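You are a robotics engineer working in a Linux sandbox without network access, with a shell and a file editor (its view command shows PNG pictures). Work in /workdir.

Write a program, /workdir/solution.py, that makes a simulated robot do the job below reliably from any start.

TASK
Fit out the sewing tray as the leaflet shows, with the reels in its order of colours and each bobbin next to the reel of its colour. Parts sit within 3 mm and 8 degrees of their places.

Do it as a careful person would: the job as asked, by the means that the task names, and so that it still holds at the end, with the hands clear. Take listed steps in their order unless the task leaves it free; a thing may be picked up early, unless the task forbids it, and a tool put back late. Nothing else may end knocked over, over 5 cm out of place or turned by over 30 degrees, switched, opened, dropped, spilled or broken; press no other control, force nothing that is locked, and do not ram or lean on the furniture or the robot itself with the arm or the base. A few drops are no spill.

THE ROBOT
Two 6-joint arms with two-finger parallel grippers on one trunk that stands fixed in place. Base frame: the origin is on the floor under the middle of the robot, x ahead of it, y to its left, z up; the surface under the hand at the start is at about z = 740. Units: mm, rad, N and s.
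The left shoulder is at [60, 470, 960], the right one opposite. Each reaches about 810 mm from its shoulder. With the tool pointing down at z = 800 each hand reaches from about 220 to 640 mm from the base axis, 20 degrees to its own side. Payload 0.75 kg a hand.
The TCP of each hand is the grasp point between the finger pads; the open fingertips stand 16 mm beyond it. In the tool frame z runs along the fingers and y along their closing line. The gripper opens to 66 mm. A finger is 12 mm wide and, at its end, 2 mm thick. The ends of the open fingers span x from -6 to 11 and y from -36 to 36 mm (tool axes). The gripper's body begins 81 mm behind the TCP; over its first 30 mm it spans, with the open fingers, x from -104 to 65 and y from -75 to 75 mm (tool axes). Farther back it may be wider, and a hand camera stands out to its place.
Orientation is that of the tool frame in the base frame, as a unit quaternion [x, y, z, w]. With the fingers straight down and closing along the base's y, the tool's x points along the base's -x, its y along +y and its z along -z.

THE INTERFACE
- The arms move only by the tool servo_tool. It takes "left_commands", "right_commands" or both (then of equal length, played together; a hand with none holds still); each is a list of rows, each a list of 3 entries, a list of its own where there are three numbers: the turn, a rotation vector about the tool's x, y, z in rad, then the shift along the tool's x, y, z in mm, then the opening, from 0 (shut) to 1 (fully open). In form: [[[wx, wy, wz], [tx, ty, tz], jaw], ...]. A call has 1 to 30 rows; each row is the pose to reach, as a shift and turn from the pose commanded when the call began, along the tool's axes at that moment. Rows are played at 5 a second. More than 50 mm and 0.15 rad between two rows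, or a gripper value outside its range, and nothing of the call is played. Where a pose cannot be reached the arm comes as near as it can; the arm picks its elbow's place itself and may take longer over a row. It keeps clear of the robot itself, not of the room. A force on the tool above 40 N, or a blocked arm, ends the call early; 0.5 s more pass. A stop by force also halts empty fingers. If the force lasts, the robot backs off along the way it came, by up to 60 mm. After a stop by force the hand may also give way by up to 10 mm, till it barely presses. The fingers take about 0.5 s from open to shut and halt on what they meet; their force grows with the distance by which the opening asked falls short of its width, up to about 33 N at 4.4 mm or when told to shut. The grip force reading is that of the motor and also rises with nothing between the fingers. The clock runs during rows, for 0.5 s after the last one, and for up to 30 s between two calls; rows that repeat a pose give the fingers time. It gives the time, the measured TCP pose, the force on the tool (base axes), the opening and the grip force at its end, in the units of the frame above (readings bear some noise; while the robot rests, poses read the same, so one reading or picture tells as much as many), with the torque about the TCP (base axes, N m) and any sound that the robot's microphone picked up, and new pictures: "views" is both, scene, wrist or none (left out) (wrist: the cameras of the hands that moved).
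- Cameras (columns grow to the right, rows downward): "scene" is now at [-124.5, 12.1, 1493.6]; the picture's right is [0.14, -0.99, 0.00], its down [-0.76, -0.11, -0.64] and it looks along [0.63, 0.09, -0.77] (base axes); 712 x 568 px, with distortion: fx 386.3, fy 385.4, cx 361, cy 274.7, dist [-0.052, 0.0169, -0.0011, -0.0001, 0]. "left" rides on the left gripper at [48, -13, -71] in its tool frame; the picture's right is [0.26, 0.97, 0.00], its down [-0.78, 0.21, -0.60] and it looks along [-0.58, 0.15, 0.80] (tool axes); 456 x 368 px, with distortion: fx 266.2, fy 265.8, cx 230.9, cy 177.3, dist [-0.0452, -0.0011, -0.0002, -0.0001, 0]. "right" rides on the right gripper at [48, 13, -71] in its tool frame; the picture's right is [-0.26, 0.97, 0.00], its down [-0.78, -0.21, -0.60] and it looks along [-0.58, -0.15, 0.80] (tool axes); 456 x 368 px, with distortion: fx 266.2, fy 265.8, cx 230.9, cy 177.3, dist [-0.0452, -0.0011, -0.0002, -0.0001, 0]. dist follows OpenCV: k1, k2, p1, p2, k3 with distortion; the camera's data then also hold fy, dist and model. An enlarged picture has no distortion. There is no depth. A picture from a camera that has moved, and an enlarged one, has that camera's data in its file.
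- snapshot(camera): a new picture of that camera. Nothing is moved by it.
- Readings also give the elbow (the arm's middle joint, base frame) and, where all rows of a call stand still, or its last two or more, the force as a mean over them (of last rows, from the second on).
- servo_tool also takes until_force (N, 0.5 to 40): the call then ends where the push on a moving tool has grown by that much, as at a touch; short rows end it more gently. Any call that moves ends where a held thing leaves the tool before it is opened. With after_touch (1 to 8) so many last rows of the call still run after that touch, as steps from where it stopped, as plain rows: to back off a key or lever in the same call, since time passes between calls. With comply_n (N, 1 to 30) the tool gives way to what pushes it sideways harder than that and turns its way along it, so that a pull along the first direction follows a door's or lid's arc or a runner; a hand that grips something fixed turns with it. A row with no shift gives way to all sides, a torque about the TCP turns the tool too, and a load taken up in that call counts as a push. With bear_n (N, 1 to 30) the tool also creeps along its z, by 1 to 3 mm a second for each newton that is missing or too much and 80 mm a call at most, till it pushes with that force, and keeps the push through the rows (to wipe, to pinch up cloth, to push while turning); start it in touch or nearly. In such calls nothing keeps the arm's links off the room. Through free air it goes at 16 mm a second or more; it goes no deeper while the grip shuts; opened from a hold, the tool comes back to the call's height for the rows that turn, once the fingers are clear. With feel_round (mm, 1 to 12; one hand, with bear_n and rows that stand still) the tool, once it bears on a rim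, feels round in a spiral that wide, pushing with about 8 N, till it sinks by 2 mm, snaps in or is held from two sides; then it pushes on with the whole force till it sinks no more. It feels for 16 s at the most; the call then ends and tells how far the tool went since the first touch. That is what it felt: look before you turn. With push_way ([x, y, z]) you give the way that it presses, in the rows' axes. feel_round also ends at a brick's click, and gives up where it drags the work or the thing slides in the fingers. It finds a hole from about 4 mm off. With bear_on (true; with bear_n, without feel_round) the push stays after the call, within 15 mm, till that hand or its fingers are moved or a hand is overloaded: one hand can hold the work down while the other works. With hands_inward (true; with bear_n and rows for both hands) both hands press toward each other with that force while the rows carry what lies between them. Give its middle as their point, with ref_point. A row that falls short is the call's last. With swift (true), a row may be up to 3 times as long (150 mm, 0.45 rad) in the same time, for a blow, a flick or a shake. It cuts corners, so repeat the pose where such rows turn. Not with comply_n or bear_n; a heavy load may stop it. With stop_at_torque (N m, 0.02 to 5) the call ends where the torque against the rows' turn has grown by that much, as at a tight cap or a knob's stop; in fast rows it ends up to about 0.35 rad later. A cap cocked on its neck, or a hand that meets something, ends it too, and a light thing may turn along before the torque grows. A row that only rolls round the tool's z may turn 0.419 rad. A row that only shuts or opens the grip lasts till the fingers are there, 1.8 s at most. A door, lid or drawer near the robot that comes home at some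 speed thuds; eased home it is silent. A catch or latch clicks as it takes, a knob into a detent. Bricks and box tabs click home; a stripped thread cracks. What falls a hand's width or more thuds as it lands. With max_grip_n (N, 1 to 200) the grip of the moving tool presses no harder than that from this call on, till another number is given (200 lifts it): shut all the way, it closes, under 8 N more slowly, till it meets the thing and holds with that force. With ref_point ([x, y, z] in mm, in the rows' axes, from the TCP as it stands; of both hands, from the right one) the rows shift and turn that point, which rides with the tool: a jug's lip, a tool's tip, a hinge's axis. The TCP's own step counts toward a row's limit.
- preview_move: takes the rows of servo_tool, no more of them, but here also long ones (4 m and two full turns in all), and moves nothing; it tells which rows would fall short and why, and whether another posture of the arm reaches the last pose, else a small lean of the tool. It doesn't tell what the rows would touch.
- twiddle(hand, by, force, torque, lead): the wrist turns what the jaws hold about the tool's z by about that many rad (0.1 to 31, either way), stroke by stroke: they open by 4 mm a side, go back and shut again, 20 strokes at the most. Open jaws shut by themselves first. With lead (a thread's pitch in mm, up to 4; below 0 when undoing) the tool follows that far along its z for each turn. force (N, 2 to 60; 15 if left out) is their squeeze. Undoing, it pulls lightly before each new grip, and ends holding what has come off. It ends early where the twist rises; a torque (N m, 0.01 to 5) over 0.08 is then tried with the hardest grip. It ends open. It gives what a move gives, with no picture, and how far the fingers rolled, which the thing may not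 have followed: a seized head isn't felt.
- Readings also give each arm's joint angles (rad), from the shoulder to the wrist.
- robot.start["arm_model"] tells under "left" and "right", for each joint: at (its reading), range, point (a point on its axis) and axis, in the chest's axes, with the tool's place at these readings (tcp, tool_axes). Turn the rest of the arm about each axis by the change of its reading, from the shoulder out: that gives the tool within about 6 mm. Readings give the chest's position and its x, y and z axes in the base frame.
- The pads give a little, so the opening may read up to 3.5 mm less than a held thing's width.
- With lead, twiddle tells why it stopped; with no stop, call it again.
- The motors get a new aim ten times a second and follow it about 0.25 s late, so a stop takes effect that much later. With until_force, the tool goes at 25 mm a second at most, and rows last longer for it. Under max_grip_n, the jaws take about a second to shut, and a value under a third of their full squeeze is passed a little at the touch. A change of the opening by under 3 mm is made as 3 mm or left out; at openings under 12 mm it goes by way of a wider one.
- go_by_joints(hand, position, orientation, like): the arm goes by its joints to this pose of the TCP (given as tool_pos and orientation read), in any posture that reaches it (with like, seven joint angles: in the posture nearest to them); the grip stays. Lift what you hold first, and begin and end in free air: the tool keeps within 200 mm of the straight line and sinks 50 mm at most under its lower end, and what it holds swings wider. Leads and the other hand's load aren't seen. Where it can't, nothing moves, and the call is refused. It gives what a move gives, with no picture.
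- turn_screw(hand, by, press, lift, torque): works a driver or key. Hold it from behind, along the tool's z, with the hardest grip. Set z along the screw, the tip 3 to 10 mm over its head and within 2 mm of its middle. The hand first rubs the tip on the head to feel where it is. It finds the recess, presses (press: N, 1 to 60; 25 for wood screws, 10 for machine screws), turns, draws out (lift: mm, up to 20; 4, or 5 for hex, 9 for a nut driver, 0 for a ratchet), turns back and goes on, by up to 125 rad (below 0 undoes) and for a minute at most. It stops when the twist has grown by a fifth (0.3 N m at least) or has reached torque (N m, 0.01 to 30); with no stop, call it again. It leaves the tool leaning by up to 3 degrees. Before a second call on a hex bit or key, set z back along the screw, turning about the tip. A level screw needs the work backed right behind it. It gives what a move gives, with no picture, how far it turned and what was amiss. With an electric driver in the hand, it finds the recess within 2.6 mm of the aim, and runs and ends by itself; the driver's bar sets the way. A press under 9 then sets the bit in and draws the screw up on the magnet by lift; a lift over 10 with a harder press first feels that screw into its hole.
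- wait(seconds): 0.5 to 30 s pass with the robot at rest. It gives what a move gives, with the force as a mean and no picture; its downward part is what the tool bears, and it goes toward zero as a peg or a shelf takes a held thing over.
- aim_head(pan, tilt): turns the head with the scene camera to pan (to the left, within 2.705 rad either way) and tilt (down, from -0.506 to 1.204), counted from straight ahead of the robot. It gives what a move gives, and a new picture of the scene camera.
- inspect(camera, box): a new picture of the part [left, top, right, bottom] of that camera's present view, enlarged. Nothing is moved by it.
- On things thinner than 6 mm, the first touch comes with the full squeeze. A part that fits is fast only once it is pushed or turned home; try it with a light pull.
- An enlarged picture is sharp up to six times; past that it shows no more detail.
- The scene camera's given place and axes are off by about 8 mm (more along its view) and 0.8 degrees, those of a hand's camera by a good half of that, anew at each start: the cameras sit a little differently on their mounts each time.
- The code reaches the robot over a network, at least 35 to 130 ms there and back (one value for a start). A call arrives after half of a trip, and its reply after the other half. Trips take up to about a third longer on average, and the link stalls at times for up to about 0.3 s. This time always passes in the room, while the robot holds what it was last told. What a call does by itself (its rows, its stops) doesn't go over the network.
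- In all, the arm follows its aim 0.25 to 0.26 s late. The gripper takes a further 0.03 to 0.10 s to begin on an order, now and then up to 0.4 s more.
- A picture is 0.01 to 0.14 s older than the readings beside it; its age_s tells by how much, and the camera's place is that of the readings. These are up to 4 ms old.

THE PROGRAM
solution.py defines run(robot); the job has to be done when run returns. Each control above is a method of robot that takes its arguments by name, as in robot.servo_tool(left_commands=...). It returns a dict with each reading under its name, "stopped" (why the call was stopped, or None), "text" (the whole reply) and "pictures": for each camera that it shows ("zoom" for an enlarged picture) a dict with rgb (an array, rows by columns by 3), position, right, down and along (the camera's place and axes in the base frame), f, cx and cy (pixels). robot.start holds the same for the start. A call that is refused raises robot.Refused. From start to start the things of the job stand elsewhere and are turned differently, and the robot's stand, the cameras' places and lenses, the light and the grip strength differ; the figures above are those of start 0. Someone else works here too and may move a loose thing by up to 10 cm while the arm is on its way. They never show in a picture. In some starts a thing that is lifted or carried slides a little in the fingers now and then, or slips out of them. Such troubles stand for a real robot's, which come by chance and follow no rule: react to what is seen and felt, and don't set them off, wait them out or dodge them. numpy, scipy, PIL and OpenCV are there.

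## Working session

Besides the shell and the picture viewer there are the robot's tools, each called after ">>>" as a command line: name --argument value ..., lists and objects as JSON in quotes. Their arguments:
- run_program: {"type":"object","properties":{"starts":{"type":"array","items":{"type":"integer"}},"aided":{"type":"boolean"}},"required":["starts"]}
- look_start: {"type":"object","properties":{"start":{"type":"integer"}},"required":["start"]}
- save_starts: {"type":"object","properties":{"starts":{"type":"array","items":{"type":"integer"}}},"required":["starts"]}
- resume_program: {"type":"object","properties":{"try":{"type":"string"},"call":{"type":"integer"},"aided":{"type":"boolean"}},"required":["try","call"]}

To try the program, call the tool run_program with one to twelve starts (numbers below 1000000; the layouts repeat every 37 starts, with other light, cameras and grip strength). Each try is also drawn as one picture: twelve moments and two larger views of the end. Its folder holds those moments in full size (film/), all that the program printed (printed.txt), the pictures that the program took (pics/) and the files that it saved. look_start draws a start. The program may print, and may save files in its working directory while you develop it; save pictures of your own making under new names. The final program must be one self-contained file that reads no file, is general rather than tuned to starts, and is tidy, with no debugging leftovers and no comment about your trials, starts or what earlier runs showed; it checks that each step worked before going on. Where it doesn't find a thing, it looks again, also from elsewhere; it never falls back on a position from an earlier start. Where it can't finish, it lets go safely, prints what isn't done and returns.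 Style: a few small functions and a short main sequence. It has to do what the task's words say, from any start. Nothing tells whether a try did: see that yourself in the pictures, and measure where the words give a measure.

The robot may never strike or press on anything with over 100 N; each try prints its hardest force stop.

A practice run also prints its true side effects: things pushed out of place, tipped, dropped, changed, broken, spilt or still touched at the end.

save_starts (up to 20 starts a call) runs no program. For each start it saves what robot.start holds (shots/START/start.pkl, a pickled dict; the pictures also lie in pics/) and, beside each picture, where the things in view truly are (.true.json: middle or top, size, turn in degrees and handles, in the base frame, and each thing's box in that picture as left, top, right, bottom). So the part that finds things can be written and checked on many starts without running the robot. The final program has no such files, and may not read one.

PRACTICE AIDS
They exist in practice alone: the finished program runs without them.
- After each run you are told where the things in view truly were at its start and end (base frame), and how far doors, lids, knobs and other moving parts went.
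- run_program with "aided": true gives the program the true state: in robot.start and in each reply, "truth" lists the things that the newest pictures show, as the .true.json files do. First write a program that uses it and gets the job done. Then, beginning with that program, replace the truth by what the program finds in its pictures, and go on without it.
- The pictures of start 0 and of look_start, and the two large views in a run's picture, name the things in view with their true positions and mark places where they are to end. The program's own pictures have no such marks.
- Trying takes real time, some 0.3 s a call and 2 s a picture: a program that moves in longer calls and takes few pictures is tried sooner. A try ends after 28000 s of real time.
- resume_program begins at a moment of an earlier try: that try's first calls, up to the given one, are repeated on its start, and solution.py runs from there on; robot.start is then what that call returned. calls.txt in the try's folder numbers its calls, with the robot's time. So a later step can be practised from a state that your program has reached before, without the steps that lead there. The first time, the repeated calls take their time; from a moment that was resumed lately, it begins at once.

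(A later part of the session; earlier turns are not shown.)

```bash
cd /workdir && cat src/30_vision.py src/40_kinematics.py
```

```text
# ---------------------------------------------------------------- fitting models to pictures

class View:
    """A picture without distortion, and the pose of the camera that took it."""

    def __init__(self, picture, at=None):
        self.pose = camera_pose(picture) if at is None else at
        self.show(picture)

    def show(self, picture):
        self.f, self.middle = float(picture['f']), np.array([picture['cx'], picture['cy']]) - 0.5
        self.rgb = np.asarray(picture['rgb'], np.float32)
        self.size = np.array(self.rgb.shape[1::-1])
        if picture.get('dist') is not None:
            self.rgb = self.undistorted(picture)
        self.gain, self.kept = np.ones(3), {}

    def undistorted(self, picture):
        (cx, cy), f = self.middle, self.f
        lens = np.array([[f, 0, cx], [0, picture.get('fy', f), cy], [0, 0, 1]])
        ideal = np.array([[f, 0, cx], [0, f, cy], [0, 0, 1]])
        maps = cv2.initUndistortRectifyMap(lens, np.array(picture['dist'], float), None, ideal,
                                           tuple(map(int, self.size)), cv2.CV_32FC1)
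        return cv2.remap(self.rgb, *maps, cv2.INTER_CUBIC, borderMode=cv2.BORDER_REPLICATE)

    def project(self, points):
        p = apply(inverse(self.pose), points)
        return self.middle + self.f * p[..., :2] / np.maximum(p[..., 2:], 1)

    def rays(self, pixels):
        flat = (np.asarray(pixels, float) - self.middle) / self.f
        return unit(np.concatenate([flat, np.ones_like(flat[..., :1])], -1)) @ self.pose[:3, :3].T

    def on_level(self, pixels, z):
        rays = self.rays(pixels)
        return self.pose[:3, 3] + rays * (z - self.pose[2, 3]) / rays[..., 2:]

    def shows(self, pixels, margin=3):
        return np.all((pixels > margin) & (pixels < self.size - 1 - margin), axis=-1)

    def softened(self, blur):
        """The blurred picture and its tones."""
        key = blur, *self.gain
        if key not in self.kept:
            soft = cv2.GaussianBlur(self.rgb, (0, 0), blur)
            self.kept[key] = soft, tones(soft / self.gain.astype(np.float32))

    def expects(self, colours):
        """The tones that these colours have in the picture."""
        return tones(np.minimum(colours, 255 / self.gain))


def tones(rgb):
    """Colour relative to the table's, with little weight on brightness."""
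    level = np.log((np.maximum(rgb, 0) + 14) / (COLOURS['table'] + 14).astype(np.float32))
    return (level - 0.2 * (level[..., :1] + level[..., 1:2] + level[..., 2:])).astype(np.float32)


def camera_pose(picture):
    axes = np.array([picture['right'], picture['down'], picture['along']], float).T
    return pose(picture['position'], Rotation.from_matrix(axes).as_rotvec())


def sample(image, pixels):
    """The image's values at an n x m array of pixels."""
    return cv2.remap(image, pixels.astype(np.float32), None, cv2.INTER_LINEAR, borderMode=cv2.BORDER_CONSTANT)


def cast(view, pixels, bodies):
    """What the model shows at these pixels: depth, colour, and which body (-1 for the table)."""
    eye, rays = view.pose[:3, 3], view.rays(pixels)
    depth = np.where(rays[:, 2] < -0.01, (TABLE - 0.3 - eye[2]) / np.minimum(rays[:, 2], -0.01), 1e5)
    colour, rise = np.tile(COLOURS['table'], (len(rays), 1)), np.ones(len(rays))
    which = np.full(len(rays), -1)
    for i, body in enumerate(bodies):
        local_eye, local = apply(inverse(body.pose), eye), rays @ body.pose[:3, :3]
        near = rays_near(body.low, body.high, local_eye, local)
        for solid in body.solids if len(near) else ():
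            some = near[rays_near(solid.low, solid.high, local_eye, local[near])]
            if len(some):
                t, normals, _ = solid.hit(local_eye, local[some])
                first = t < depth[some]
                some = some[first]
                depth[some], which[some], colour[some] = t[first], i, COLOURS[solid.colour]
                rise[some] = normals[first] @ body.pose[2, :3]
    return depth, colour * (0.6 + 0.4 * rise.clip(-0.3, 1))[:, None], which


@dataclass
class Edges:
    """Points on the visible edges of some bodies, each in the frame of its body."""
    owner: np.ndarray
    points: np.ndarray
    tangents: np.ndarray
    change: np.ndarray = None
    tone: np.ndarray = None
    weight: np.ndarray = None

    def only(self, keep):
        return Edges(*(None if a is None else a[keep] for a in vars(self).values()))

    def placed(self, view, bodies):
        """The points in the base frame, their pixels, and the edges' normals in the picture."""
        poses = np.array([body.pose for body in bodies])[self.owner]
        world = np.einsum('nij,nj->ni', poses[:, :3, :3], self.points) + poses[:, :3, 3]
        pixels = view.project(world)
        along = unit(view.project(world + 0.1 * np.einsum('nij,nj->ni', poses[:, :3, :3], self.tangents)) - pixels)
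        return world, pixels, along[:, ::-1] * (1, -1)


def visible_edges(view, bodies, scene, spacing=7.0):
    """The edges of the bodies that the scene leaves in sight, with the change of colour across them."""
    eye, parts = view.pose[:3, 3], []
    for i, body in enumerate(bodies):
        step = spacing * max(norm(body.centre() - eye), 60) / view.f
        local_eye = apply(inverse(body.pose), eye)
        parts += [(np.full(len(p), i), p, t) for s in body.solids for p, t in s.edges(local_eye, step)]
    edges = Edges(*map(np.concatenate, zip(*parts)))
    world, pixels, _ = edges.placed(view, bodies)
    edges = edges.only(view.shows(pixels) & ((world - eye) @ view.pose[:3, 2] > 20))
    world, pixels, _ = edges.placed(view, bodies)
    edges = edges.only(cast(view, pixels, scene)[0] > norm(world - eye, axis=1) - 0.8)
    world, pixels, normals = edges.placed(view, bodies)
    sides = pixels + np.array([-2.4, -0.4, 0.4, 2.4])[:, None, None] * normals
    depth, colour, which = cast(view, sides.reshape(-1, 2), scene)
    depth, tone, which = depth.reshape(4, -1), view.expects(colour).reshape(4, -1, 3), which.reshape(4, -1)
    edges.change, edges.tone = tone[2] - tone[1], (tone[2] + tone[1]) / 2
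    strength = norm(edges.change, axis=1)
    clutter = norm(tone[0] - tone[1], axis=1) + norm(tone[3] - tone[2], axis=1)
    edges.weight = (strength / (0.12 + strength + 2 * clutter)) ** 2
    own = np.array([scene.index(body) for body in bodies])[edges.owner]
    foreign = ((which != own) & (depth < norm(world - eye, axis=1) - 6)).any(0)
    return edges.only((strength > 0.1) & ~foreign & (which[1:3] == own).any(0))


def dot(a, b):
    return np.einsum('...i,...i->...', a, b)


def likeness(view, edges, pixels, normals, blur):
    """How well the colours on both sides of n x m pixels agree with those of each edge, from 0 to 1."""
    before, after = (sample(view.softened(blur)[1], pixels + k * (0.8 + blur) * normals[:, None]) for k in (-1, 1))
    change, expected, tone = after - before, edges.change[:, None], edges.tone[:, None]
    along, off = np.maximum(dot(change, expected), 0), (before + after) / 2 - tone
    size, slack = dot(expected, expected), 0.15 + 0.3 * dot(tone, tone)
    return along ** 2 / (size * dot(change, change) + 1e-9) * np.tanh(4 * along / size) / (1 + (dot(off, off) / slack) ** 2)


def best_shift(view, edges, bodies, radius):
    """The shift of the whole model in the picture that fits best, and its score."""
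    step = max(1.0, radius / 14)
    line = np.arange(-radius, radius + 0.1, step)
    shifts = np.stack(np.meshgrid(line, line), -1).reshape(-1, 2)
    edges = edges.only(slice(None, None, max(1, len(edges.owner) // 200)))
    _, pixels, normals = edges.placed(view, bodies)
    found = likeness(view, edges, pixels[:, None] + shifts, normals, round(0.8 * step))
    scores = edges.weight @ found / edges.weight.sum()
    scores *= 1 - 0.1 * (norm(shifts, axis=1) / radius) ** 2
    return shifts[scores.argmax()], scores.max()


def search(view, bodies, scene, radius, nudges=(np.zeros(6),), mover=None, slide=False):
    """Tries nudges of the camera (or of a mover) with every shift in the picture, and takes the best."""
    edges, mover = visible_edges(view, bodies, scene), mover or view
    if len(edges.owner) < 8:
        return 0.0
    first, found = mover.pose, []
    for nudge in nudges:
        mover.pose = stepped(first, nudge)
        found.append((*best_shift(view, edges, bodies, radius), mover.pose))
    shift, score, mover.pose = max(found, key=lambda f: f[1])
    depth = np.median((edges.placed(view, bodies)[0] - view.pose[:3, 3]) @ view.pose[:3, 2])
    if mover is not view:
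        mover.pose = pose(view.pose[:3, :2] @ shift * depth / view.f) @ mover.pose
    elif slide:
        view.pose = view.pose @ pose(np.r_[-shift * depth / view.f, 0])
    else:
        view.pose = view.pose @ pose(turn=np.r_[shift[1], -shift[0], 0] / view.f)
    return score


def best_pose(view, body, scene, poses, blur=1.5):
    """The one of many nearby poses at which the body's edges fit the picture best."""
    edges = visible_edges(view, [body], scene)
    if len(edges.owner) < 8:
        return body.pose
    edges = edges.only(slice(None, None, max(1, len(edges.owner) // 80)))
    pixels = view.project(np.einsum('kij,nj->nki', poses[:, :3, :3], edges.points) + poses[:, :3, 3])
    return poses[(edges.weight @ likeness(view, edges, pixels, edges.placed(view, [body])[2], blur)).argmax()]


def edge_offsets(view, edges, pixels, normals, radius):
    """How far along its normal each edge lies in the picture, and how clearly."""
    line = np.arange(-np.ceil(radius) - 1.5, np.ceil(radius) + 2)
    across = pixels[:, None] + line[:, None] * normals[:, None]
    slope = norm(np.diff(sample(view.softened(0.7)[0], across), axis=1), axis=2)
    before, here, after = slope[:, :-2], slope[:, 1:-1], slope[:, 2:]
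    places = line[1:-2] + 0.5
    clear = likeness(view, edges, pixels[:, None] + places[:, None] * normals[:, None], normals, 0.7)
    clear *= (here >= before) & (here > after)
    at = np.arange(len(slope)), (clear * here ** 0.3 * np.exp(-0.6 * (places / radius) ** 2)).argmax(1)
    between = 0.5 * (before[at] - after[at]) / np.minimum(before[at] - 2 * here[at] + after[at], -1e-9)
    return places[at[1]] + between.clip(-1, 1), (3 * clear[at] - 0.3).clip(0, 1)


def edge_jacobian(view, edges, bodies, world, normals):
    """How each edge moves along its normal with the twists of the camera and of the bodies."""
    p = apply(inverse(view.pose), world)
    slope = np.c_[normals, -(normals * p[:, :2]).sum(1) / p[:, 2]] * (view.f / p[:, 2:])
    rows = np.zeros((len(p), len(bodies) + 1, 6))
    rows[:, 0] = -np.c_[slope, np.cross(p, slope)]
    axes = np.array([body.pose[:3, :3] for body in bodies])[edges.owner]
    local = np.einsum('ni,nij->nj', slope @ view.pose[:3, :3].T, axes)
    rows[np.arange(len(p)), edges.owner + 1] = np.c_[local, np.cross(edges.points, local)]
    return rows.reshape(len(p), -1)


def stiffness(shift, turn):
    """The inverse covariance of a twist from its spreads; a spread of 0 holds it fast."""
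    spreads = np.r_[np.broadcast_to(shift, 3), np.broadcast_to(turn, 3)]
    return np.diag(1 / np.maximum(spreads, [1e-3] * 3 + [1e-5] * 3) ** 2)


FAST = stiffness(0, 0)


@dataclass
class Fit:
    """For each body the share of its edges that were found and their number; what is known of the camera."""
    support: np.ndarray
    count: np.ndarray
    camera: np.ndarray
    knowledge: list


def fit(view, bodies, scene, priors, radii=(8, 4, 2.5), means=None, spacing=7.0):
    """Moves the camera and the bodies till their edges lie on the picture's; priors lists the camera first."""
    movers = [view] + bodies
    means = means or [mover.pose.copy() for mover in movers]
    prior = np.zeros((6 * len(movers),) * 2)
    for i, block in enumerate(priors):
        prior[6 * i:6 * i + 6, 6 * i:6 * i + 6] = block
    for radius in radii:
        edges = visible_edges(view, bodies, scene, spacing)
        if len(edges.owner) < 4:
            return Fit(np.zeros(len(bodies)), np.zeros(len(bodies)), priors[0], priors[1:])
        for scale in (0.5 * radius, 0.3 * radius, 0.22 * radius):
            world, pixels, normals = edges.placed(view, bodies)
            offsets, clear = edge_offsets(view, edges, pixels, normals, radius)
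            rows = edge_jacobian(view, edges, bodies, world, normals)
            drift = np.concatenate([twist(inverse(m) @ mover.pose) for m, mover in zip(means, movers)])
            step = np.zeros(len(drift))
            for widening in (2, 1.4, 1, 1):
                weights = edges.weight * clear / (1 + ((offsets - rows @ step) / (scale * widening)) ** 2) ** 2
                weighted = rows.T * weights / (0.5 + scale) ** 2
                knowledge = weighted @ rows + prior
                step = np.linalg.solve(knowledge, weighted @ offsets - prior @ drift)
            for mover, at in zip(movers, [stepped(m.pose, s) for m, s in zip(movers, step.reshape(-1, 6))]):
                mover.pose = at
    agree = edges.weight * clear * (np.abs(offsets - rows @ step) < 1.2)
    count = np.bincount(edges.owner, edges.weight, len(bodies))
    spread = np.linalg.inv(knowledge)
    blocks = [np.linalg.inv(spread[i:i + 6, i:i + 6]) for i in range(0, len(spread), 6)]
    return Fit(np.bincount(edges.owner, agree, len(bodies)) / (count + 1e-9), count, blocks[0], blocks[1:])


def presence(view, body, scene):
    """From -1 to 1, how much better the picture's colours fit the scene with this body than without it."""
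    pixels = view.project(body.corners())
    pixels = np.stack(np.meshgrid(*np.linspace(pixels.min(0), pixels.max(0), 60).T), -1).reshape(-1, 2)
    _, there, which = cast(view, pixels, scene)
    own = (which == scene.index(body)) & view.shows(pixels)
    if own.sum() < 12:
        return 0.0
    seen = sample(view.softened(0.7)[1], pixels[None, own])[0]
    there, gone = view.expects(there[own]), view.expects(cast(view, pixels[own], [b for b in scene if b is not body])[1])
    return (norm(seen - gone, axis=1) - norm(seen - there, axis=1)).sum() / (norm(there - gone, axis=1).sum() + 10)


def match_gain(view, scene):
    """Takes the picture's brightness and colour cast from the model's surfaces."""
    grid = np.stack(np.meshgrid(*(np.linspace(0.05, 0.95, 24) * n for n in view.size)), -1)
    depth, colour, _ = cast(view, grid.reshape(-1, 2), scene)
    lit = (colour.max(1) > 60) & (depth < np.percentile(depth, 75))
    view.gain = np.median(sample(view.rgb, grid).reshape(-1, 3)[lit] / colour[lit], axis=0).clip(0.2, 3)


# ---------------------------------------------------------------- kinematics

SIDE = dict(left=1, right=-1)
UPPER_ARM, FOREARM, WRIST = np.array([59.5, 300.0]), 300.0, 199.8
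JOINT_LOW = np.array([-2.0, -1.2, 0.33, -1.9, 0.25, -3.0])
JOINT_HIGH = np.array([2.0, 1.21, 2.9, 1.9, 2.15, 3.0])


def shoulder(side):
    return np.array([60.0, 470.0 * SIDE[side], 960.0])


def joint_frames(side, q):
    """The frame after each of the six joints, then the tool's. Both arms count their joints like the right one."""
    offsets = [shoulder(side), (0, 0, 0), (UPPER_ARM[0], 0, UPPER_ARM[1]), (0, 0, FOREARM), (0, 0, 0), (0, 0, 0)]
    frames = [np.eye(4)]
    for offset, axis, angle in zip(offsets, (2, 1, 1, 2, 1, 2), q):
        frames.append(frames[-1] @ pose(offset, np.eye(3)[axis] * angle))
    return frames[1:] + [frames[-1] @ pose((0, 0, WRIST))]


def forward(side, q):
    return joint_frames(side, q)[-1]


def jacobian(side, q):
    """The tool's twist, in its own frame, for a turn of each joint."""
    *frames, tool = joint_frames(side, q)
    axes = np.array([frame[:3, axis] for frame, axis in zip(frames, (2, 1, 1, 2, 1, 2))])
    shifts = np.cross(axes, tool[:3, 3] - np.array([frame[:3, 3] for frame in frames]))
    return np.r_[(shifts @ tool[:3, :3]).T, (axes @ tool[:3, :3]).T]


def joints_for(side, tool):
    """Joint angles for one or many tool poses, elbow up; nan where out of reach."""
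    x, y, z = np.moveaxis(tool[..., :3, 3] - WRIST * tool[..., :3, 2] - shoulder(side), -1, 0)
    out, upper = np.hypot(x, y), norm(UPPER_ARM)
    with np.errstate(invalid='ignore'):
        bend = np.arccos((out ** 2 + z ** 2 - upper ** 2 - FOREARM ** 2) / (2 * upper * FOREARM))
    lean = np.arctan2(out, z) - np.arctan2(FOREARM * np.sin(bend), upper + FOREARM * np.cos(bend))
    waist, kink = np.arctan2(y, x), np.arctan2(*UPPER_ARM)
    c, s, cp, sp = np.cos(waist), np.sin(waist), np.cos(lean + bend), np.sin(lean + bend)
    forearm = np.stack([c * cp, s * cp, -sp, -s, c, 0 * c, c * sp, s * sp, cp], -1).reshape(np.shape(c) + (3, 3))
    w = forearm @ tool[..., :3, :3]
    return np.stack([waist, lean - kink, bend + kink, np.arctan2(w[..., 1, 2], w[..., 0, 2]),
                     np.arccos(w[..., 2, 2].clip(-1, 1)), np.arctan2(w[..., 2, 1], -w[..., 2, 0])], -1)


def joint_room(q):
    """How far the joints stay from their limits; below 0 for a posture that cannot be taken."""
    return np.nan_to_num(np.minimum(q - JOINT_LOW, JOINT_HIGH - q).min(-1), nan=-1)


def read_pose(reply, side):
    return pose(reply[side + '_tool_pos'], Rotation.from_quat(reply[side + '_orientation']).as_rotvec())


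def read_joints(reply, side):
    """The joint readings, made finer by the reading of the tool's pose."""
    q = np.delete(reply[side + '_joint angles'], 2) * np.where([1, 0, 0, 1, 0, 1], -SIDE[side], 1)
    rows, weights = jacobian(side, q), stiffness(0.06, 6e-4)
    miss = twist(inverse(forward(side, q)) @ read_pose(reply, side))
    return q + np.linalg.solve(rows.T @ weights @ rows + np.eye(6) / 3e-4 ** 2, rows.T @ weights @ miss)
```

```bash
cd /workdir && cat src/50_finding.py src/55_table.py
```

```text
# ---------------------------------------------------------------- finding things with the head camera

def panorama(robot, pan, tilt, f=1250):
    """One sharp picture of the table, joined from enlarged pieces of the head camera's view."""
    whole = View(robot.aim_head(pan=pan, tilt=tilt)['pictures']['scene'])
    view, piece = copy.copy(whole), whole.size * whole.f / f - 4
    view.f, view.size, view.middle = f, whole.size * (3, 2), whole.size * (1.5, 1) - (0, 0.03 * f)

    def warped(image, source, flags=cv2.INTER_LINEAR):
        zoom = f / source.f
        return cv2.warpAffine(image, np.c_[np.eye(2) * zoom, view.middle - zoom * source.middle],
                              tuple(map(int, view.size)), flags=flags)

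    coarse = warped(whole.rgb, whole)
    view.rgb = coarse.copy()
    for place in itertools.product((-1, 0, 1), (-0.5, 0.5)):
        centre = whole.middle + piece * place + (0, 0.03 * whole.f)
        frame = [int(edge) for edge in np.r_[centre - piece / 2 - 2, centre + piece / 2 + 3]]
        tile = View(robot.inspect(camera='scene', box=frame)['pictures']['zoom'])
        inside = warped(np.ones(tile.rgb.shape[:2], np.float32), tile) > 0.999
        sharp = warped(tile.rgb, tile)[inside]
        view.rgb[inside] = sharp * coarse[inside].mean(0, float) / sharp.mean(0, float)
    return view


def shrunk(view, factor):
    small = copy.copy(view)
    small.size, small.f, small.middle = view.size // factor, view.f / factor, (view.middle + 0.5) / factor - 0.5
    width, height = small.size
    small.rgb = cv2.resize(view.rgb[:height * factor, :width * factor], (width, height), interpolation=cv2.INTER_AREA)
    small.kept = {}
    return small


def window_of(view, bodies):
    """The corners of the part of the picture that the bodies can cover."""
    pixels = view.project(np.concatenate([body.corners() for body in bodies]))
    return np.floor(pixels.min(0)).astype(int), np.ceil(pixels.max(0)).astype(int) + 1


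def sketch(view, bodies, low, high):
    """The tones that the model has in a part of the picture, and which body is seen there."""
    grid = np.stack(np.meshgrid(*map(np.arange, low, high)), -1)
    _, colour, which = cast(view, grid.reshape(-1, 2), bodies)
    return view.expects(colour).reshape(*grid.shape[:2], 3), which.reshape(grid.shape[:2])


def cut(image, low, high):
    """A part of an image; what lies outside it is zero."""
    shift = np.array([[1, 0, -low[0]], [0, 1, -low[1]]], float)
    return cv2.warpAffine(image, shift, tuple(map(int, high - low)), flags=cv2.INTER_NEAREST)


def turned(T, angle, about):
    """A pose turned about the vertical through a point."""
    return pose(about, (0, 0, angle)) @ pose(-np.asarray(about)) @ T


def on_table(body, shift, turn):
    """The stiffness of a body that can only slide and turn about the vertical."""
    axes = np.kron(np.eye(2), body.pose[:3, :3])
    return axes.T @ stiffness((shift, shift, 0), (0, 0, turn)) @ axes


class Finder:
    """Explains a picture of the whole table thing by thing. A group is a body and what rides on it."""

    def __init__(self, view):
        self.view, self.known = view, []
        grid = np.stack(np.meshgrid(np.linspace(270, 700, 30), np.linspace(-500, 500, 60), TABLE), -1)
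        view.gain = np.median(sample(view.rgb, view.project(grid[:, :, 0])), (0, 1)) / COLOURS['table']
        self.levels = {factor: shrunk(view, factor) for factor in (2, 4, 8)}
        self.seen = {factor: tones(level.rgb / view.gain) for factor, level in self.levels.items()}
        self.unexplained = {factor: dot(seen, seen) for factor, seen in self.seen.items()}

    def keep_to_table(self):
        """Takes all that lies beyond the table's edges as explained; gives points on the table's outline."""
        bare = cv2.erode((norm(self.seen[8], axis=2) < 0.2).astype(np.uint8), np.ones((3, 3)))
        patches = cv2.findContours(bare, cv2.RETR_EXTERNAL, cv2.CHAIN_APPROX_SIMPLE)[0]
        outline = np.concatenate([patch for patch in patches if cv2.contourArea(patch) > 1500])
        top = cv2.fillConvexPoly(np.zeros(bare.shape, np.float32), cv2.convexHull(outline), 1)
        for image in self.unexplained.values():
            image *= cv2.resize(top, image.shape[::-1])
        return self.levels[8].on_level(outline[:, 0], TABLE)[:, :2]

    def accept(self, group):
        self.known += group
        for (factor, level), body in itertools.product(self.levels.items(), group):
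            low, high = (corner.clip(0, level.size) for corner in window_of(level, [body]))
            if (high > low).all():
                expected, _ = sketch(level, self.known, low, high)
                window = np.s_[low[1]:high[1], low[0]:high[0]]
                left = self.seen[factor][window] - expected
                self.unexplained[factor][window] = np.minimum(self.unexplained[factor][window], dot(left, left))

    def guesses(self, group, rests, spots):
        """The poses near some spots at which the group's colours would explain most, best first."""
        body, found = group[0], []
        factor = 8 if body.reach > 60 else 4 if body.reach > 20 else 2
        level = self.levels[factor]
        for spot, rest in itertools.product(spots, rests):
            body.pose = upright(*spot) @ rest
            centre, (low, high) = body.centre(), window_of(level, group)
            around = level.project(centre + 70 * np.array([(1, 1, 0), (-1, 1, 0), (1, -1, 0), (-1, -1, 0)]))
            reach = np.abs(around - level.project(centre)).max(0).astype(int)
            there, free = (cut(image[factor], low - reach, high + reach) for image in (self.seen, self.unexplained))
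            if (free > 0.1).sum() < 0.08 * np.prod(high - low):
                continue
            expected, which = sketch(level, group, low, high)
            mask, energy = (which >= 0).astype(np.float32), (expected ** 2).sum() + 1e-6
            misfit = (cv2.matchTemplate(dot(there, there), mask, cv2.TM_CCORR) + energy
                      - 2 * cv2.matchTemplate(there, expected, cv2.TM_CCORR))
            score = (np.minimum(cv2.matchTemplate(free, mask, cv2.TM_CCORR), energy) - misfit) / energy
            shift = np.unravel_index(score.argmax(), score.shape)[::-1] - reach
            found.append((score.max(), pose(level.on_level(level.project(centre) + shift, centre[2]) - centre) @ body.pose))
        chosen = []
        for score, at in sorted(found, key=lambda f: -f[0]):
            if score > -0.1 and sum(norm(apply(at, body.middle) - apply(c, body.middle)) < 15 for c in chosen) < 2:
                chosen.append(at)
        return chosen

    def likeness(self, group, others):
        """How well the colours fit where the group stands, from 0 to 1."""
        factor = 4 if group[0].reach > 60 else 2
        low, high = window_of(self.levels[factor], group)
        expected, which = sketch(self.levels[factor], group + others, low, high)
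        own = (which >= 0) & (which < len(group))
        off = (cut(self.seen[factor], low, high) - expected)[own]
        return max(0, 1 - (off ** 2).sum() / ((expected[own] ** 2).sum() + 1e-6)) * own.any()

    def settle(self, group, at):
        """Fits the group near a guess; gives its merit and pose."""
        body, scene = group[0], group + self.known
        body.pose = at
        search(self.levels[2], [body], scene, 7, mover=body)
        centre = body.centre()
        body.pose = pose(self.view.on_level(self.view.project(centre), apply(at, body.middle)[2]) - centre) @ body.pose
        radii = (10, 6, 4, 3) if body.reach > 35 else (5, 3)
        result = fit(self.view, [body], scene, [FAST, on_table(body, 12, 0.1)], radii)
        return result.support[0] * np.sqrt(self.likeness(group, self.known)), body.pose

    def merit(self, body, scene, freedom):
        """How well a body is seen where it is thought to be."""
        known = body.local
        support = fit(self.view, [body], scene, [FAST, freedom], (3, 2.5)).support[0]
        merit, body.local = support * np.sqrt(self.likeness([body], [b for b in scene if b is not body])), known
        return merit

    def find(self, group, rests, spots, turns=1, enough=0.6):
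        """Searches the table for a group, trying so many turns of each guess; gives the best merit and pose."""
        best = 0, None
        for guess in self.guesses(group, rests, spots)[:8]:
            centre = apply(guess, group[0].middle)
            tries = [self.settle(group, turned(guess, 2 * np.pi * i / turns, centre)) for i in range(turns)]
            best = max([best] + tries, key=lambda f: f[0])
            if best[0] > enough:
                break
        return best

    def place(self, group, rests, spots, turns=1, enough=0.6):
        """Finds a group and takes it as explained."""
        merit, at = self.find(group, rests, spots, turns, enough)
        if merit < 0.5 * enough:
            raise Trouble(f'the {group[0].name} is not to be seen')
        group[0].pose = at
        self.accept(group)
# ---------------------------------------------------------------- what stands on the table

def yaws(count, span=np.pi):
    return [upright(0, 0, 0, span * i / count) for i in range(count)]


def grid(xs, half):
    return list(itertools.product(xs, range(-half, half + 1, 130)))


HEAD_AIMS = ((0.0, 0.8), (0.3, 0.85), (-0.3, 0.85))
EVERYWHERE = grid(range(250, 900, 130), 650)
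TRUNK = Body('trunk', [box((-200, 187), (-600, 600), (0, 850), 'finger')]
             + [Round(95, 850, 1250, 'finger', shoulder(side)[:2]) for side in SIDE], np.eye(4))


def colour_order(view, leaflet):
    """The threads in the order in which the leaflet's view from above shows reels and bobbins."""
    ring = 3.3 * np.array([(0, np.cos(a), np.sin(a)) for a in np.arange(8) * np.pi / 4])
    spots = np.array([[(0, -70 - 15.1 * i, s) for s in (58, 31)] for i in range(5)])
    points = (spots[:, :, None] + ring).reshape(5, -1, 3)
    inks, best = unit(tones(0.7 * np.array([COLOURS[t] for t in THREADS])) - tones(COLOURS['steel'] / 2)), (-9, None)
    for shift in itertools.product([0], range(-4, 5, 2), range(-4, 5, 2)):
        seen = np.median(sample(view.softened(0.7)[1], view.project(apply(leaflet.pose, points + shift))), axis=1)
        fits = (seen - tones(COLOURS['steel'] / 2)) @ inks.T
        best = max([best] + [(fits[range(5), order].sum(), order) for order in itertools.permutations(range(5))])
    return [THREADS[i] for i in best[1]]


class Table:
    """The tray, its parts in the leaflet's order and what else stands about, each where it was last seen."""

    def __init__(self, view):
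        self.tray, self.rack = Body('tray', tray_solids()), Body('rack', rack_solids(), np.eye(4))
        self.leaflet = Body('leaflet', leaflet_solids())
        self.tape = Body('tape', [box((-10, 10), (-500, 500), (0, 0.05), 'tape')])
        given = view.pose
        self.aim_camera(view)
        finder = Finder(view)
        finder.accept([self.tray])
        self.find_leaflet(finder)
        outline = finder.keep_to_table()
        self.sides, front = ConvexHull(outline[outline[:, 0] < 800]).equations, outline[:, 0].min()
        finder.place([self.tape], yaws(1), grid([front + 20], 260), enough=0.3)
        beyond = Body('beyond', [box((-300, front - 8), (-900, 900), (0, 0.05), 'finger')], upright(0, 0))
        self.backdrop = [self.leaflet, self.tape, beyond]
        self.steps = make_steps(self.tray, colour_order(view, self.leaflet))
        self.parts = sum(self.steps, [])
        for divider, y in zip(self.parts, (40, 0, -40)):
            divider.pose = pose((0, y, 5))
            divider.ride(self.rack)
        finder.place([self.rack] + self.parts[:3], yaws(36, 2 * np.pi), grid([300, 430], 260))
        self.bodies = [self.tray, self.rack] + self.backdrop + self.parts
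        for part in sorted(self.parts[3:], key=lambda p: -p.reach):
            self.seek(finder, part)
        loose = [self.tray, self.rack] + [part for part in self.parts[3:] if not part.lost]
        fit(view, loose, self.bodies, [stiffness(4, 0.006)] + [on_table(body, 5, 0.03) for body in loose], (3, 2.5))
        self.head_error = inverse(given) @ view.pose

    def aim_camera(self, view):
        """Finds the tray, and by its known size on the table where the head camera truly is."""
        tray, given = self.tray, view.pose
        Finder(view).place([tray], yaws(18), grid([400, 530, 660], 260), turns=2, enough=0.4)
        found = []
        for at in (tray.pose, stepped(tray.pose, np.r_[np.zeros(5), np.pi])):
            view.pose, tray.pose = given, at
            result = fit(view, [tray], [tray], [stiffness((6, 6, 12), 0.012), on_table(tray, 20, 0.05)], (8, 6, 4, 3))
            found.append((result.support[0], view.pose, tray.pose))
        _, view.pose, tray.pose = max(found, key=lambda f: f[0])

    def find_leaflet(self, finder):
        """Finds the leaflet by its edges, since its paper may look like the wall."""
        leaflet, scene, guesses, found = self.leaflet, [self.leaflet] + finder.known, [], []
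        for spot, yaw in itertools.product(grid([690, 770], 260), (-0.12, -0.04, 0.04, 0.12)):
            leaflet.pose = upright(*spot, TABLE, yaw) @ pose(turn=(0, 0.51, 0))
            guesses.append((search(finder.levels[4], [leaflet], scene, 21, mover=leaflet), leaflet.pose))
        for _, at in sorted(guesses, key=lambda f: -f[0])[:6]:
            foot = finder.view.on_level(finder.view.project(at[:3, 3]), TABLE)
            finder.settle([leaflet], pose(foot - at[:3, 3]) @ at)
            found.append((fit(finder.view, [leaflet], scene, [FAST, on_table(leaflet, 5, 0.03)], (3,)).support[0], leaflet.pose))
        support, leaflet.pose = max(found, key=lambda f: f[0])
        if support < 0.25:
            raise Trouble('the leaflet is not to be seen')
        finder.accept([leaflet])

    def margin(self, points):
        """How far inside the table's edges the points are."""
        return -(points[..., :2] @ self.sides[:, :2].T + self.sides[:, 2]).max(-1)

    def group(self, body):
        return [body] + [other for other in self.bodies if other.rides_on(body)]

    def others(self, part):
        """What the hand and this part must keep clear of."""
        return [body for body in self.bodies if body not in self.group(part) and body.high[2] > 1] + [TRUNK]

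    def pinned(self, body):
        """Whether a body cannot move against the tray."""
        return body is self.tray or body.rides_on(self.tray) and body.play < 1

    def freedom(self, body):
        """The stiffness with which a picture may correct a body's pose."""
        if body is self.tray:
            return FAST
        if body.rides_on(self.tray):
            return on_table(body, 0.1 + 0.35 * body.play, 0.008 * body.play)
        return on_table(body, 2, 1.5 / body.reach)

    def update(self, view):
        """Checks each thing against a new picture from the head, and searches for those that are not there."""
        view.pose = view.pose @ self.head_error
        finder = Finder(view)
        finder.accept([self.tape, self.leaflet])
        finder.keep_to_table()
        for base in (self.tray, self.rack):
            group, known = self.group(base), base.pose
            found = [finder.settle(group, known)]
            if found[0][0] < 0.35:
                rests = [upright(0, 0, 0, yaw_of(known) + turn) for turn in np.arange(-0.9, 0.91, 0.15)]
                found.append(finder.find(group, rests, known[:2, 3] + 90 * np.array(grid((-130, 0, 130), 130)) / 130))
            base.pose = max(found, key=lambda f: f[0])[1]
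            finder.accept([base])
        about = sorted((part for part in self.parts if not isinstance(part.carrier, View)), key=lambda part: -part.reach)
        doubtful = [part for part in about if part.lost or not self.confirms(finder, part)]
        finder.accept([part for part in about if part not in doubtful])
        for part in doubtful:
            known = part.carrier, part.local
            there = not part.lost and presence(finder.levels[2], part, self.bodies) > 0
            if not self.seek(finder, part) and there:
                (part.carrier, part.local), part.lost = known, False
                finder.accept([part])

    def seek(self, finder, part):
        """Searches the whole table for a part; tells whether it was found."""
        part.lose()
        merit, at = finder.find([part], part.headings(), EVERYWHERE, part.turns)
        part.lose()
        if merit > 0.3:
            part.pose, part.lost = at, False
            finder.accept([part])
        return not part.lost

    def confirms(self, finder, part):
        """Whether a picture from the head shows a part where it is thought to be."""
        if not finder.view.shows(finder.view.project(part.centre())):
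            return True
        if part.rides_on(self.tray):
            return presence(finder.levels[2], part, self.bodies) > -0.3
        return finder.merit(part, self.bodies, self.freedom(part)) > 0.3


def survey(robot, table=None):
    """Finds the things on the table, or finds them again; turns the head other ways while some are missing."""
    for aim in HEAD_AIMS:
        try:
            if table:
                table.update(panorama(robot, *aim))
            table = table or Table(panorama(robot, *aim))
            if not any(part.lost for part in table.parts):
                break
        except Trouble as trouble:
            print(trouble)
    return table
```

```bash
cd /workdir && cat src/60_arm.py src/65_hand.py
```

```text
# ---------------------------------------------------------------- moving an arm

OPEN = 66.0
SAG = np.array([0, -24, -11, 1, -4, -1]) * 1e-3
FRICTION = np.array([2, 18, 10, 1, 1, 1]) * 1e-3
RUN_UP = np.array([8, 30, 50, 6, -80, 6]) * 1e-3


class Arm:
    """Moves an arm through postures, leading each joint by as much as its sag and friction hold it back."""

    def __init__(self, robot, side):
        self.robot, self.side, self.opening, self.sag, self.eagerness = robot, side, OPEN, SAG.copy(), 0.9
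        self.q = read_joints(robot.start, side)
        self.note(robot.start)
        self.slacken()
        self.aim, self.adrift = self.q, True

    def note(self, reply):
        self.reply, self.q, self.width = reply, read_joints(reply, self.side), reply[self.side + '_width']

    def slacken(self):
        """Lets the next move begin where the arm is, with no joint pushing either way."""
        self.asked, self.lead = self.q, np.zeros(6)

    def rows_to(self, aims):
        """The aims with so many between them that no row is too long."""
        rows = [self.aim]
        for aim in aims:
            rates = [jacobian(self.side, q) @ (aim - rows[-1]) for q in (rows[-1], aim)]
            count = max(max(norm(rate[:3]) / 36, norm(rate[3:]) / 0.1) for rate in rates)
            rows += list(np.linspace(rows[-1], aim, int(max(count, np.abs(aim - rows[-1]).max() / 0.1)) + 2)[1:])
        return rows[1:]

    def play(self, aims, **options):
        rows = self.rows_to(aims)
        for some in np.array_split(rows, len(rows) // 28 + 1):
            steps = [twist(inverse(forward(self.side, self.aim)) @ forward(self.side, row)) for row in some]
            commands = [[step[3:].tolist(), step[:3].tolist(), self.opening / OPEN] for step in steps]
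            self.note(self.robot.servo_tool(**{self.side + '_commands': commands}, views='none', **options))
            self.aim = some[-1]
            short = next((why for key, why in self.reply.items() if 'out of reach' in key), None)
            astray = np.abs(self.aim - self.sag - self.q).max() > 0.12 and 'it did not follow its command'
            if self.reply['stopped'] or short or astray:
                self.slacken()
                self.aim, self.adrift = self.q + self.sag, True
                raise Trouble(f'the arm stopped: {self.reply["stopped"] or short or astray}')

    def follow(self, postures, **options):
        aims = []
        for q in postures:
            self.asked, self.lead = q, (self.lead + 2.5 * (q - self.asked)).clip(-FRICTION, FRICTION)
            aims.append(q + self.sag + self.lead)
        self.play(aims + aims[-1:] * 2, **options)

    def swoop(self, start, descent):
        """Runs up to a descent with each joint turning always the same way, so that the miss tells the sag."""
        top = (descent[0] - RUN_UP).clip(JOINT_LOW - 0.08, JOINT_HIGH + 0.03)
        self.follow([start, top, *np.linspace(top, descent[0], 6), *descent[1:]])
        self.sag += self.eagerness * (self.asked - self.q).clip(-0.015, 0.015)
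        self.eagerness = max(0.6 * self.eagerness, 0.3)

    def set_jaws(self, opening, squeeze=200):
        self.opening = opening
        self.follow([self.asked] * (1 if squeeze > 30 else 5), max_grip_n=squeeze)

    def resync(self, q):
        """Goes through free air to a posture, in a way that tells again what pose the robot is commanded to."""
        tool = forward(self.side, q + SAG)
        try:
            self.note(self.robot.go_by_joints(hand=self.side, position=tool[:3, 3].tolist(),
                                              orientation=Rotation.from_matrix(tool[:3, :3]).as_quat().tolist()))
        except self.robot.Refused:
            return
        self.slacken()
        self.sag, self.adrift = SAG.copy(), bool(self.reply['stopped'])
        self.aim = (self.q if self.adrift else q) + SAG
# ---------------------------------------------------------------- where a hand truly is

PAD = np.array([2.8, 0, 11.0])
FINGER = ((16.7, (-2.1, 7.8), (0, 1.7)), (-30, (-18.5, 17.3), (4.4, 21.8)),
          (-45, (-21, 21), (4, 34)), (-81, (-25, 25), (4, 40)))
SLIDES = np.array([pose((x, 0, z), (0, turn, 0)) for x in np.linspace(-12, 12, 17) for z in np.linspace(-9, 15, 17)
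                   for turn in np.linspace(-0.3, 0.3, 17)])
PUSHES = np.array([upright(x, y, 0, turn) for x in np.linspace(-12, 12, 13) for y in np.linspace(-12, 12, 13)
                   for turn in np.linspace(-0.09, 0.09, 13)])
PIVOT = upright(500, 0)
PLAY = np.r_[1.2, 1.2, 1.2, 0.005, 0.005, 0.005] ** 2


def finger_solids(sign):
    return [Hull([(x, sign * y, z) for z, xs, ys in ends for x in xs for y in ys], 'finger')
            for ends in zip(FINGER, FINGER[1:])]


def adjoint(T):
    """Takes a twist in the frame of T to the frame that T is given in."""
    R = T[:3, :3]
    return np.block([[R, np.cross(T[:3, 3], R.T).T], [np.zeros((3, 3)), R]])


class Hand(Arm):
    """An arm that learns from its camera how far its readings are off.

    The errors are the place of the arm's base, an offset for each joint, and a rest that changes with the posture.
    """

    def __init__(self, robot, side):
        self.errors = np.zeros(18)
        self.spread = np.diag(np.r_[np.r_[8, 8, 2, 0.004, 0.004, 0.012, 0.02, 0.012, 0.012, 0.045, 0.035, 0.045] ** 2, PLAY])
        self.view, self.held = View(robot.start['pictures'][side]), None
        self.mount = inverse(read_pose(robot.start, side)) @ self.view.pose
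        self.fingers = [Body('finger', finger_solids(sign), np.eye(4)) for sign in (-1, 1)]
        super().__init__(robot, side)
        self.find_mount()

    def note(self, reply):
        before = self.q
        super().note(reply)
        kept = np.exp(-norm(self.q - before) / 0.6 - 0.003)
        fading = np.r_[np.ones(12), np.full(6, kept)]
        self.errors *= fading
        self.spread = self.spread * np.outer(fading, fading) + np.diag(np.r_[np.zeros(12), (1 - kept ** 2) * PLAY])
        self.view.pose = self.tool() @ self.mount
        self.picture = reply.get('pictures', {}).get(self.side)
        self.show_fingers()

    def play(self, aims, **options):
        try:
            super().play(aims, **options)
        finally:
            if self.held and self.width < 0.45 * self.held.width:
                self.let_go().lose()
                raise Trouble('it slipped out of the fingers')

    def doubt(self, shift):
        """Allows for the tray, against which the errors are reckoned, having moved by about so much."""
        self.spread[[0, 1, 5], [0, 1, 5]] += (shift * np.array([1, 1, 0.005])) ** 2

    def show_fingers(self):
        for finger, sign in zip(self.fingers, (-1, 1)):
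            finger.carrier, finger.local = self.view, inverse(self.mount) @ pose((0, sign * self.width / 2, 0))

    def base(self):
        return stepped(PIVOT, self.errors[:6]) @ inverse(PIVOT)

    def tool(self, q=None):
        """The tool's true pose at these readings, or now."""
        return stepped(self.base() @ forward(self.side, (self.q if q is None else q) + self.errors[6:12]), self.errors[12:])

    def joints(self, tools):
        """The readings at which the tool truly has these poses."""
        rest = inverse(stepped(np.eye(4), self.errors[12:]))
        return joints_for(self.side, inverse(self.base()) @ tools @ rest) - self.errors[6:12]

    def find_mount(self):
        """Finds how the camera sits on the gripper from where it sees the fingers."""
        view, tool, given = self.view, self.tool(), self.view.pose
        view.gain = np.median(view.rgb[:view.size[1] // 2], (0, 1)) / COLOURS['table']
        for finger in self.fingers:
            finger.ride(None)
        search(view, self.fingers, self.fingers, 28, [np.r_[0, 0, z, 0, 0, 0] for z in range(-9, 10, 3)], slide=True)
        fit(view, self.fingers, self.fingers, [stiffness(3, 0.006), FAST, FAST], (8, 4, 3),
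            means=[given] + [finger.pose for finger in self.fingers])
        self.mount = inverse(tool) @ view.pose
        self.show_fingers()

    def sensitivity(self):
        """The camera's twist for each of the errors."""
        rows = np.c_[adjoint(inverse(self.tool()) @ PIVOT), jacobian(self.side, self.q + self.errors[6:12]), np.eye(6)]
        return adjoint(inverse(self.mount)) @ rows

    def expose(self, table):
        """Brings the newest picture into the view; gives the scene that it should show."""
        if self.picture is None:
            self.picture = self.robot.snapshot(camera=self.side)['pictures'][self.side]
        self.view.show(self.picture)
        scene = table.bodies + self.fingers
        match_gain(self.view, scene)
        return scene

    def look(self, table):
        """Corrects the hand's pose and the things in sight by a picture; gives the share of each that is seen."""
        view, scene, rows = self.view, self.expose(table), self.sensitivity()
        things = [body for body in table.bodies if body not in table.backdrop and not body.rides_on(view)
                  and norm(body.centre() - self.tool()[:3, 3]) < 260 + body.reach / 2]
        things = [things[i] for i in np.unique(visible_edges(view, things, scene, 12).owner)] if things else []
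        if not things:
            return {}
        expected, before = rows @ self.spread @ rows.T, [view.pose] + [body.pose for body in things]
        sigma = np.sqrt(expected.diagonal())
        radius = 3 * view.f * np.hypot(sigma[:2].max() / 150, sigma[3:5].max())
        if radius > 5:
            depths, rolls = ((-1.5, 0, 1.5) if sigma[2] > 3 else (0,)), (np.arange(-2, 2.1, 0.8) if sigma[5] > 0.015 else (0,))
            search(view, things, scene, min(radius + 4, 56), [sigma * (0, 0, z, 0, 0, a) for z in depths for a in rolls])
        priors = [np.linalg.inv(expected)] + [table.freedom(body) for body in things]
        result = fit(view, things, scene, priors, (12, 8, 5, 3, 2.5) if radius > 16 else (7, 4, 2.5), before)
        trusted = result.support @ result.count > 8 and (result.support > 0.4) @ result.count > 0.25 * result.count.sum()
        for body, at, support in zip(things, before[1:], result.support):
            if support < 0.35 or not trusted or table.pinned(body):
                body.pose = at
        if trusted:
            gain = self.spread @ rows.T @ priors[0]
            self.errors += gain @ twist(inverse(before[0]) @ view.pose)
            self.spread += gain @ (np.linalg.inv(result.camera) - expected) @ gain.T
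        view.pose = self.tool() @ self.mount
        return {body: support * trusted for body, support, count in zip(things, result.support, result.count) if count > 3}

    def look_at_tray(self, table):
        """Looks, and seeks the tray anew if it has been pushed; tells whether it is seen well."""
        def seen_well():
            seen = [support for body, support in self.look(table).items() if body in table.group(tray)]
            return max(seen, default=0) > 0.45 and np.mean(seen) > 0.25

        tray, known, scene = table.tray, table.tray.pose, self.expose(table)
        if seen_well():
            return True
        tray.pose = best_pose(self.view, tray, scene, known @ PUSHES, 2.5)
        if fit(self.view, [tray], scene, [FAST, on_table(tray, 3, 0.015)], (7, 4, 2.5)).support[0] > 0.45 and seen_well():
            return True
        tray.pose = known
        return False

    def take(self, part, grip):
        """Counts a part as held. The pads have set it square and in the middle between them."""
        pad, square, across = self.tool() @ pose(PAD), grip @ pose(PAD), grip[:3, 1]
        square[:3, :3] = pose(turn=np.cross(across, across * (1, 1, 0)))[:3, :3] @ square[:3, :3]
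        off = twist(inverse(pad) @ part.pose @ square) * (1, 0, 1, 0, 1, 0)
        part.pose = stepped(pad, off) @ inverse(square)
        part.ride(self.view)
        self.held, self.taken = part, part.local

    def let_go(self):
        part, self.held = self.held, None
        part.ride(None)
        return part

    def look_at_held(self, table):
        """Corrects how the held part sits in the fingers; gives the share of it that is seen."""
        view, scene, part, pad = self.view, self.expose(table), self.held, self.tool() @ pose(PAD)
        to_pad = adjoint(inverse(pad) @ part.pose)

        def settle(mean, give):
            prior = to_pad.T @ stiffness((0.6 * give, 0.5, 0.5 * give), (0.008, 0.012 * give, 0.008)) @ to_pad
            return fit(view, [part], scene, [FAST, prior], (4, 2.5), [view.pose, mean], 4).support[0]

        support, firm = settle(view.pose @ self.taken, 1), part.local
        if support < 0.75:
            part.pose = best_pose(view, part, scene, pad @ SLIDES @ inverse(pad) @ part.pose)
            slid = settle(part.pose, 3)
            slide = to_pad @ twist(inverse(firm) @ part.local)
            if slid > support + min(0.08 + 0.025 * norm(slide[:3]) + 0.5 * norm(slide[3:]), 0.3):
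                support, firm, self.taken = slid, part.local, part.local
        part.local = firm
        return support

    def grip(self):
        """The tool's pose in the frame of the held part."""
        return inverse(self.held.pose) @ self.tool()

    def posture(self, tool, give=1.0):
        """The readings for a pose, which is drawn in toward the shoulder by up to so much if it is out of reach."""
        inward = unit((shoulder(self.side) - tool[:3, 3]) * (1, 1, 0))
        for shift in np.linspace(0, give, 6):
            q = self.joints(pose(shift * inward) @ tool)
            if joint_room(q) > -0.06:
                return q
        raise Trouble('a pose is out of reach')

    def plumb(self, tool, start, end):
        """The postures along the vertical through a pose, from one height over it to another."""
        heights = np.linspace(start, end, int(np.ceil(abs(end - start) / 8)) + 1)
        return [self.posture(raised(tool, height), 1 + 0.2 * (height - heights.min())) for height in heights]

    def miss(self, target):
        """How far the fingertips, or the held part, are from where they would be at this pose."""
        points = apply(inverse(self.tool()), self.held.corners()) if self.held else PAD + np.diag((0, self.width / 2, 0))
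        return norm((apply(self.tool(), points) - apply(target, points)) * (1, 1, 0.25 if self.held else 0.5), axis=1).max()
```

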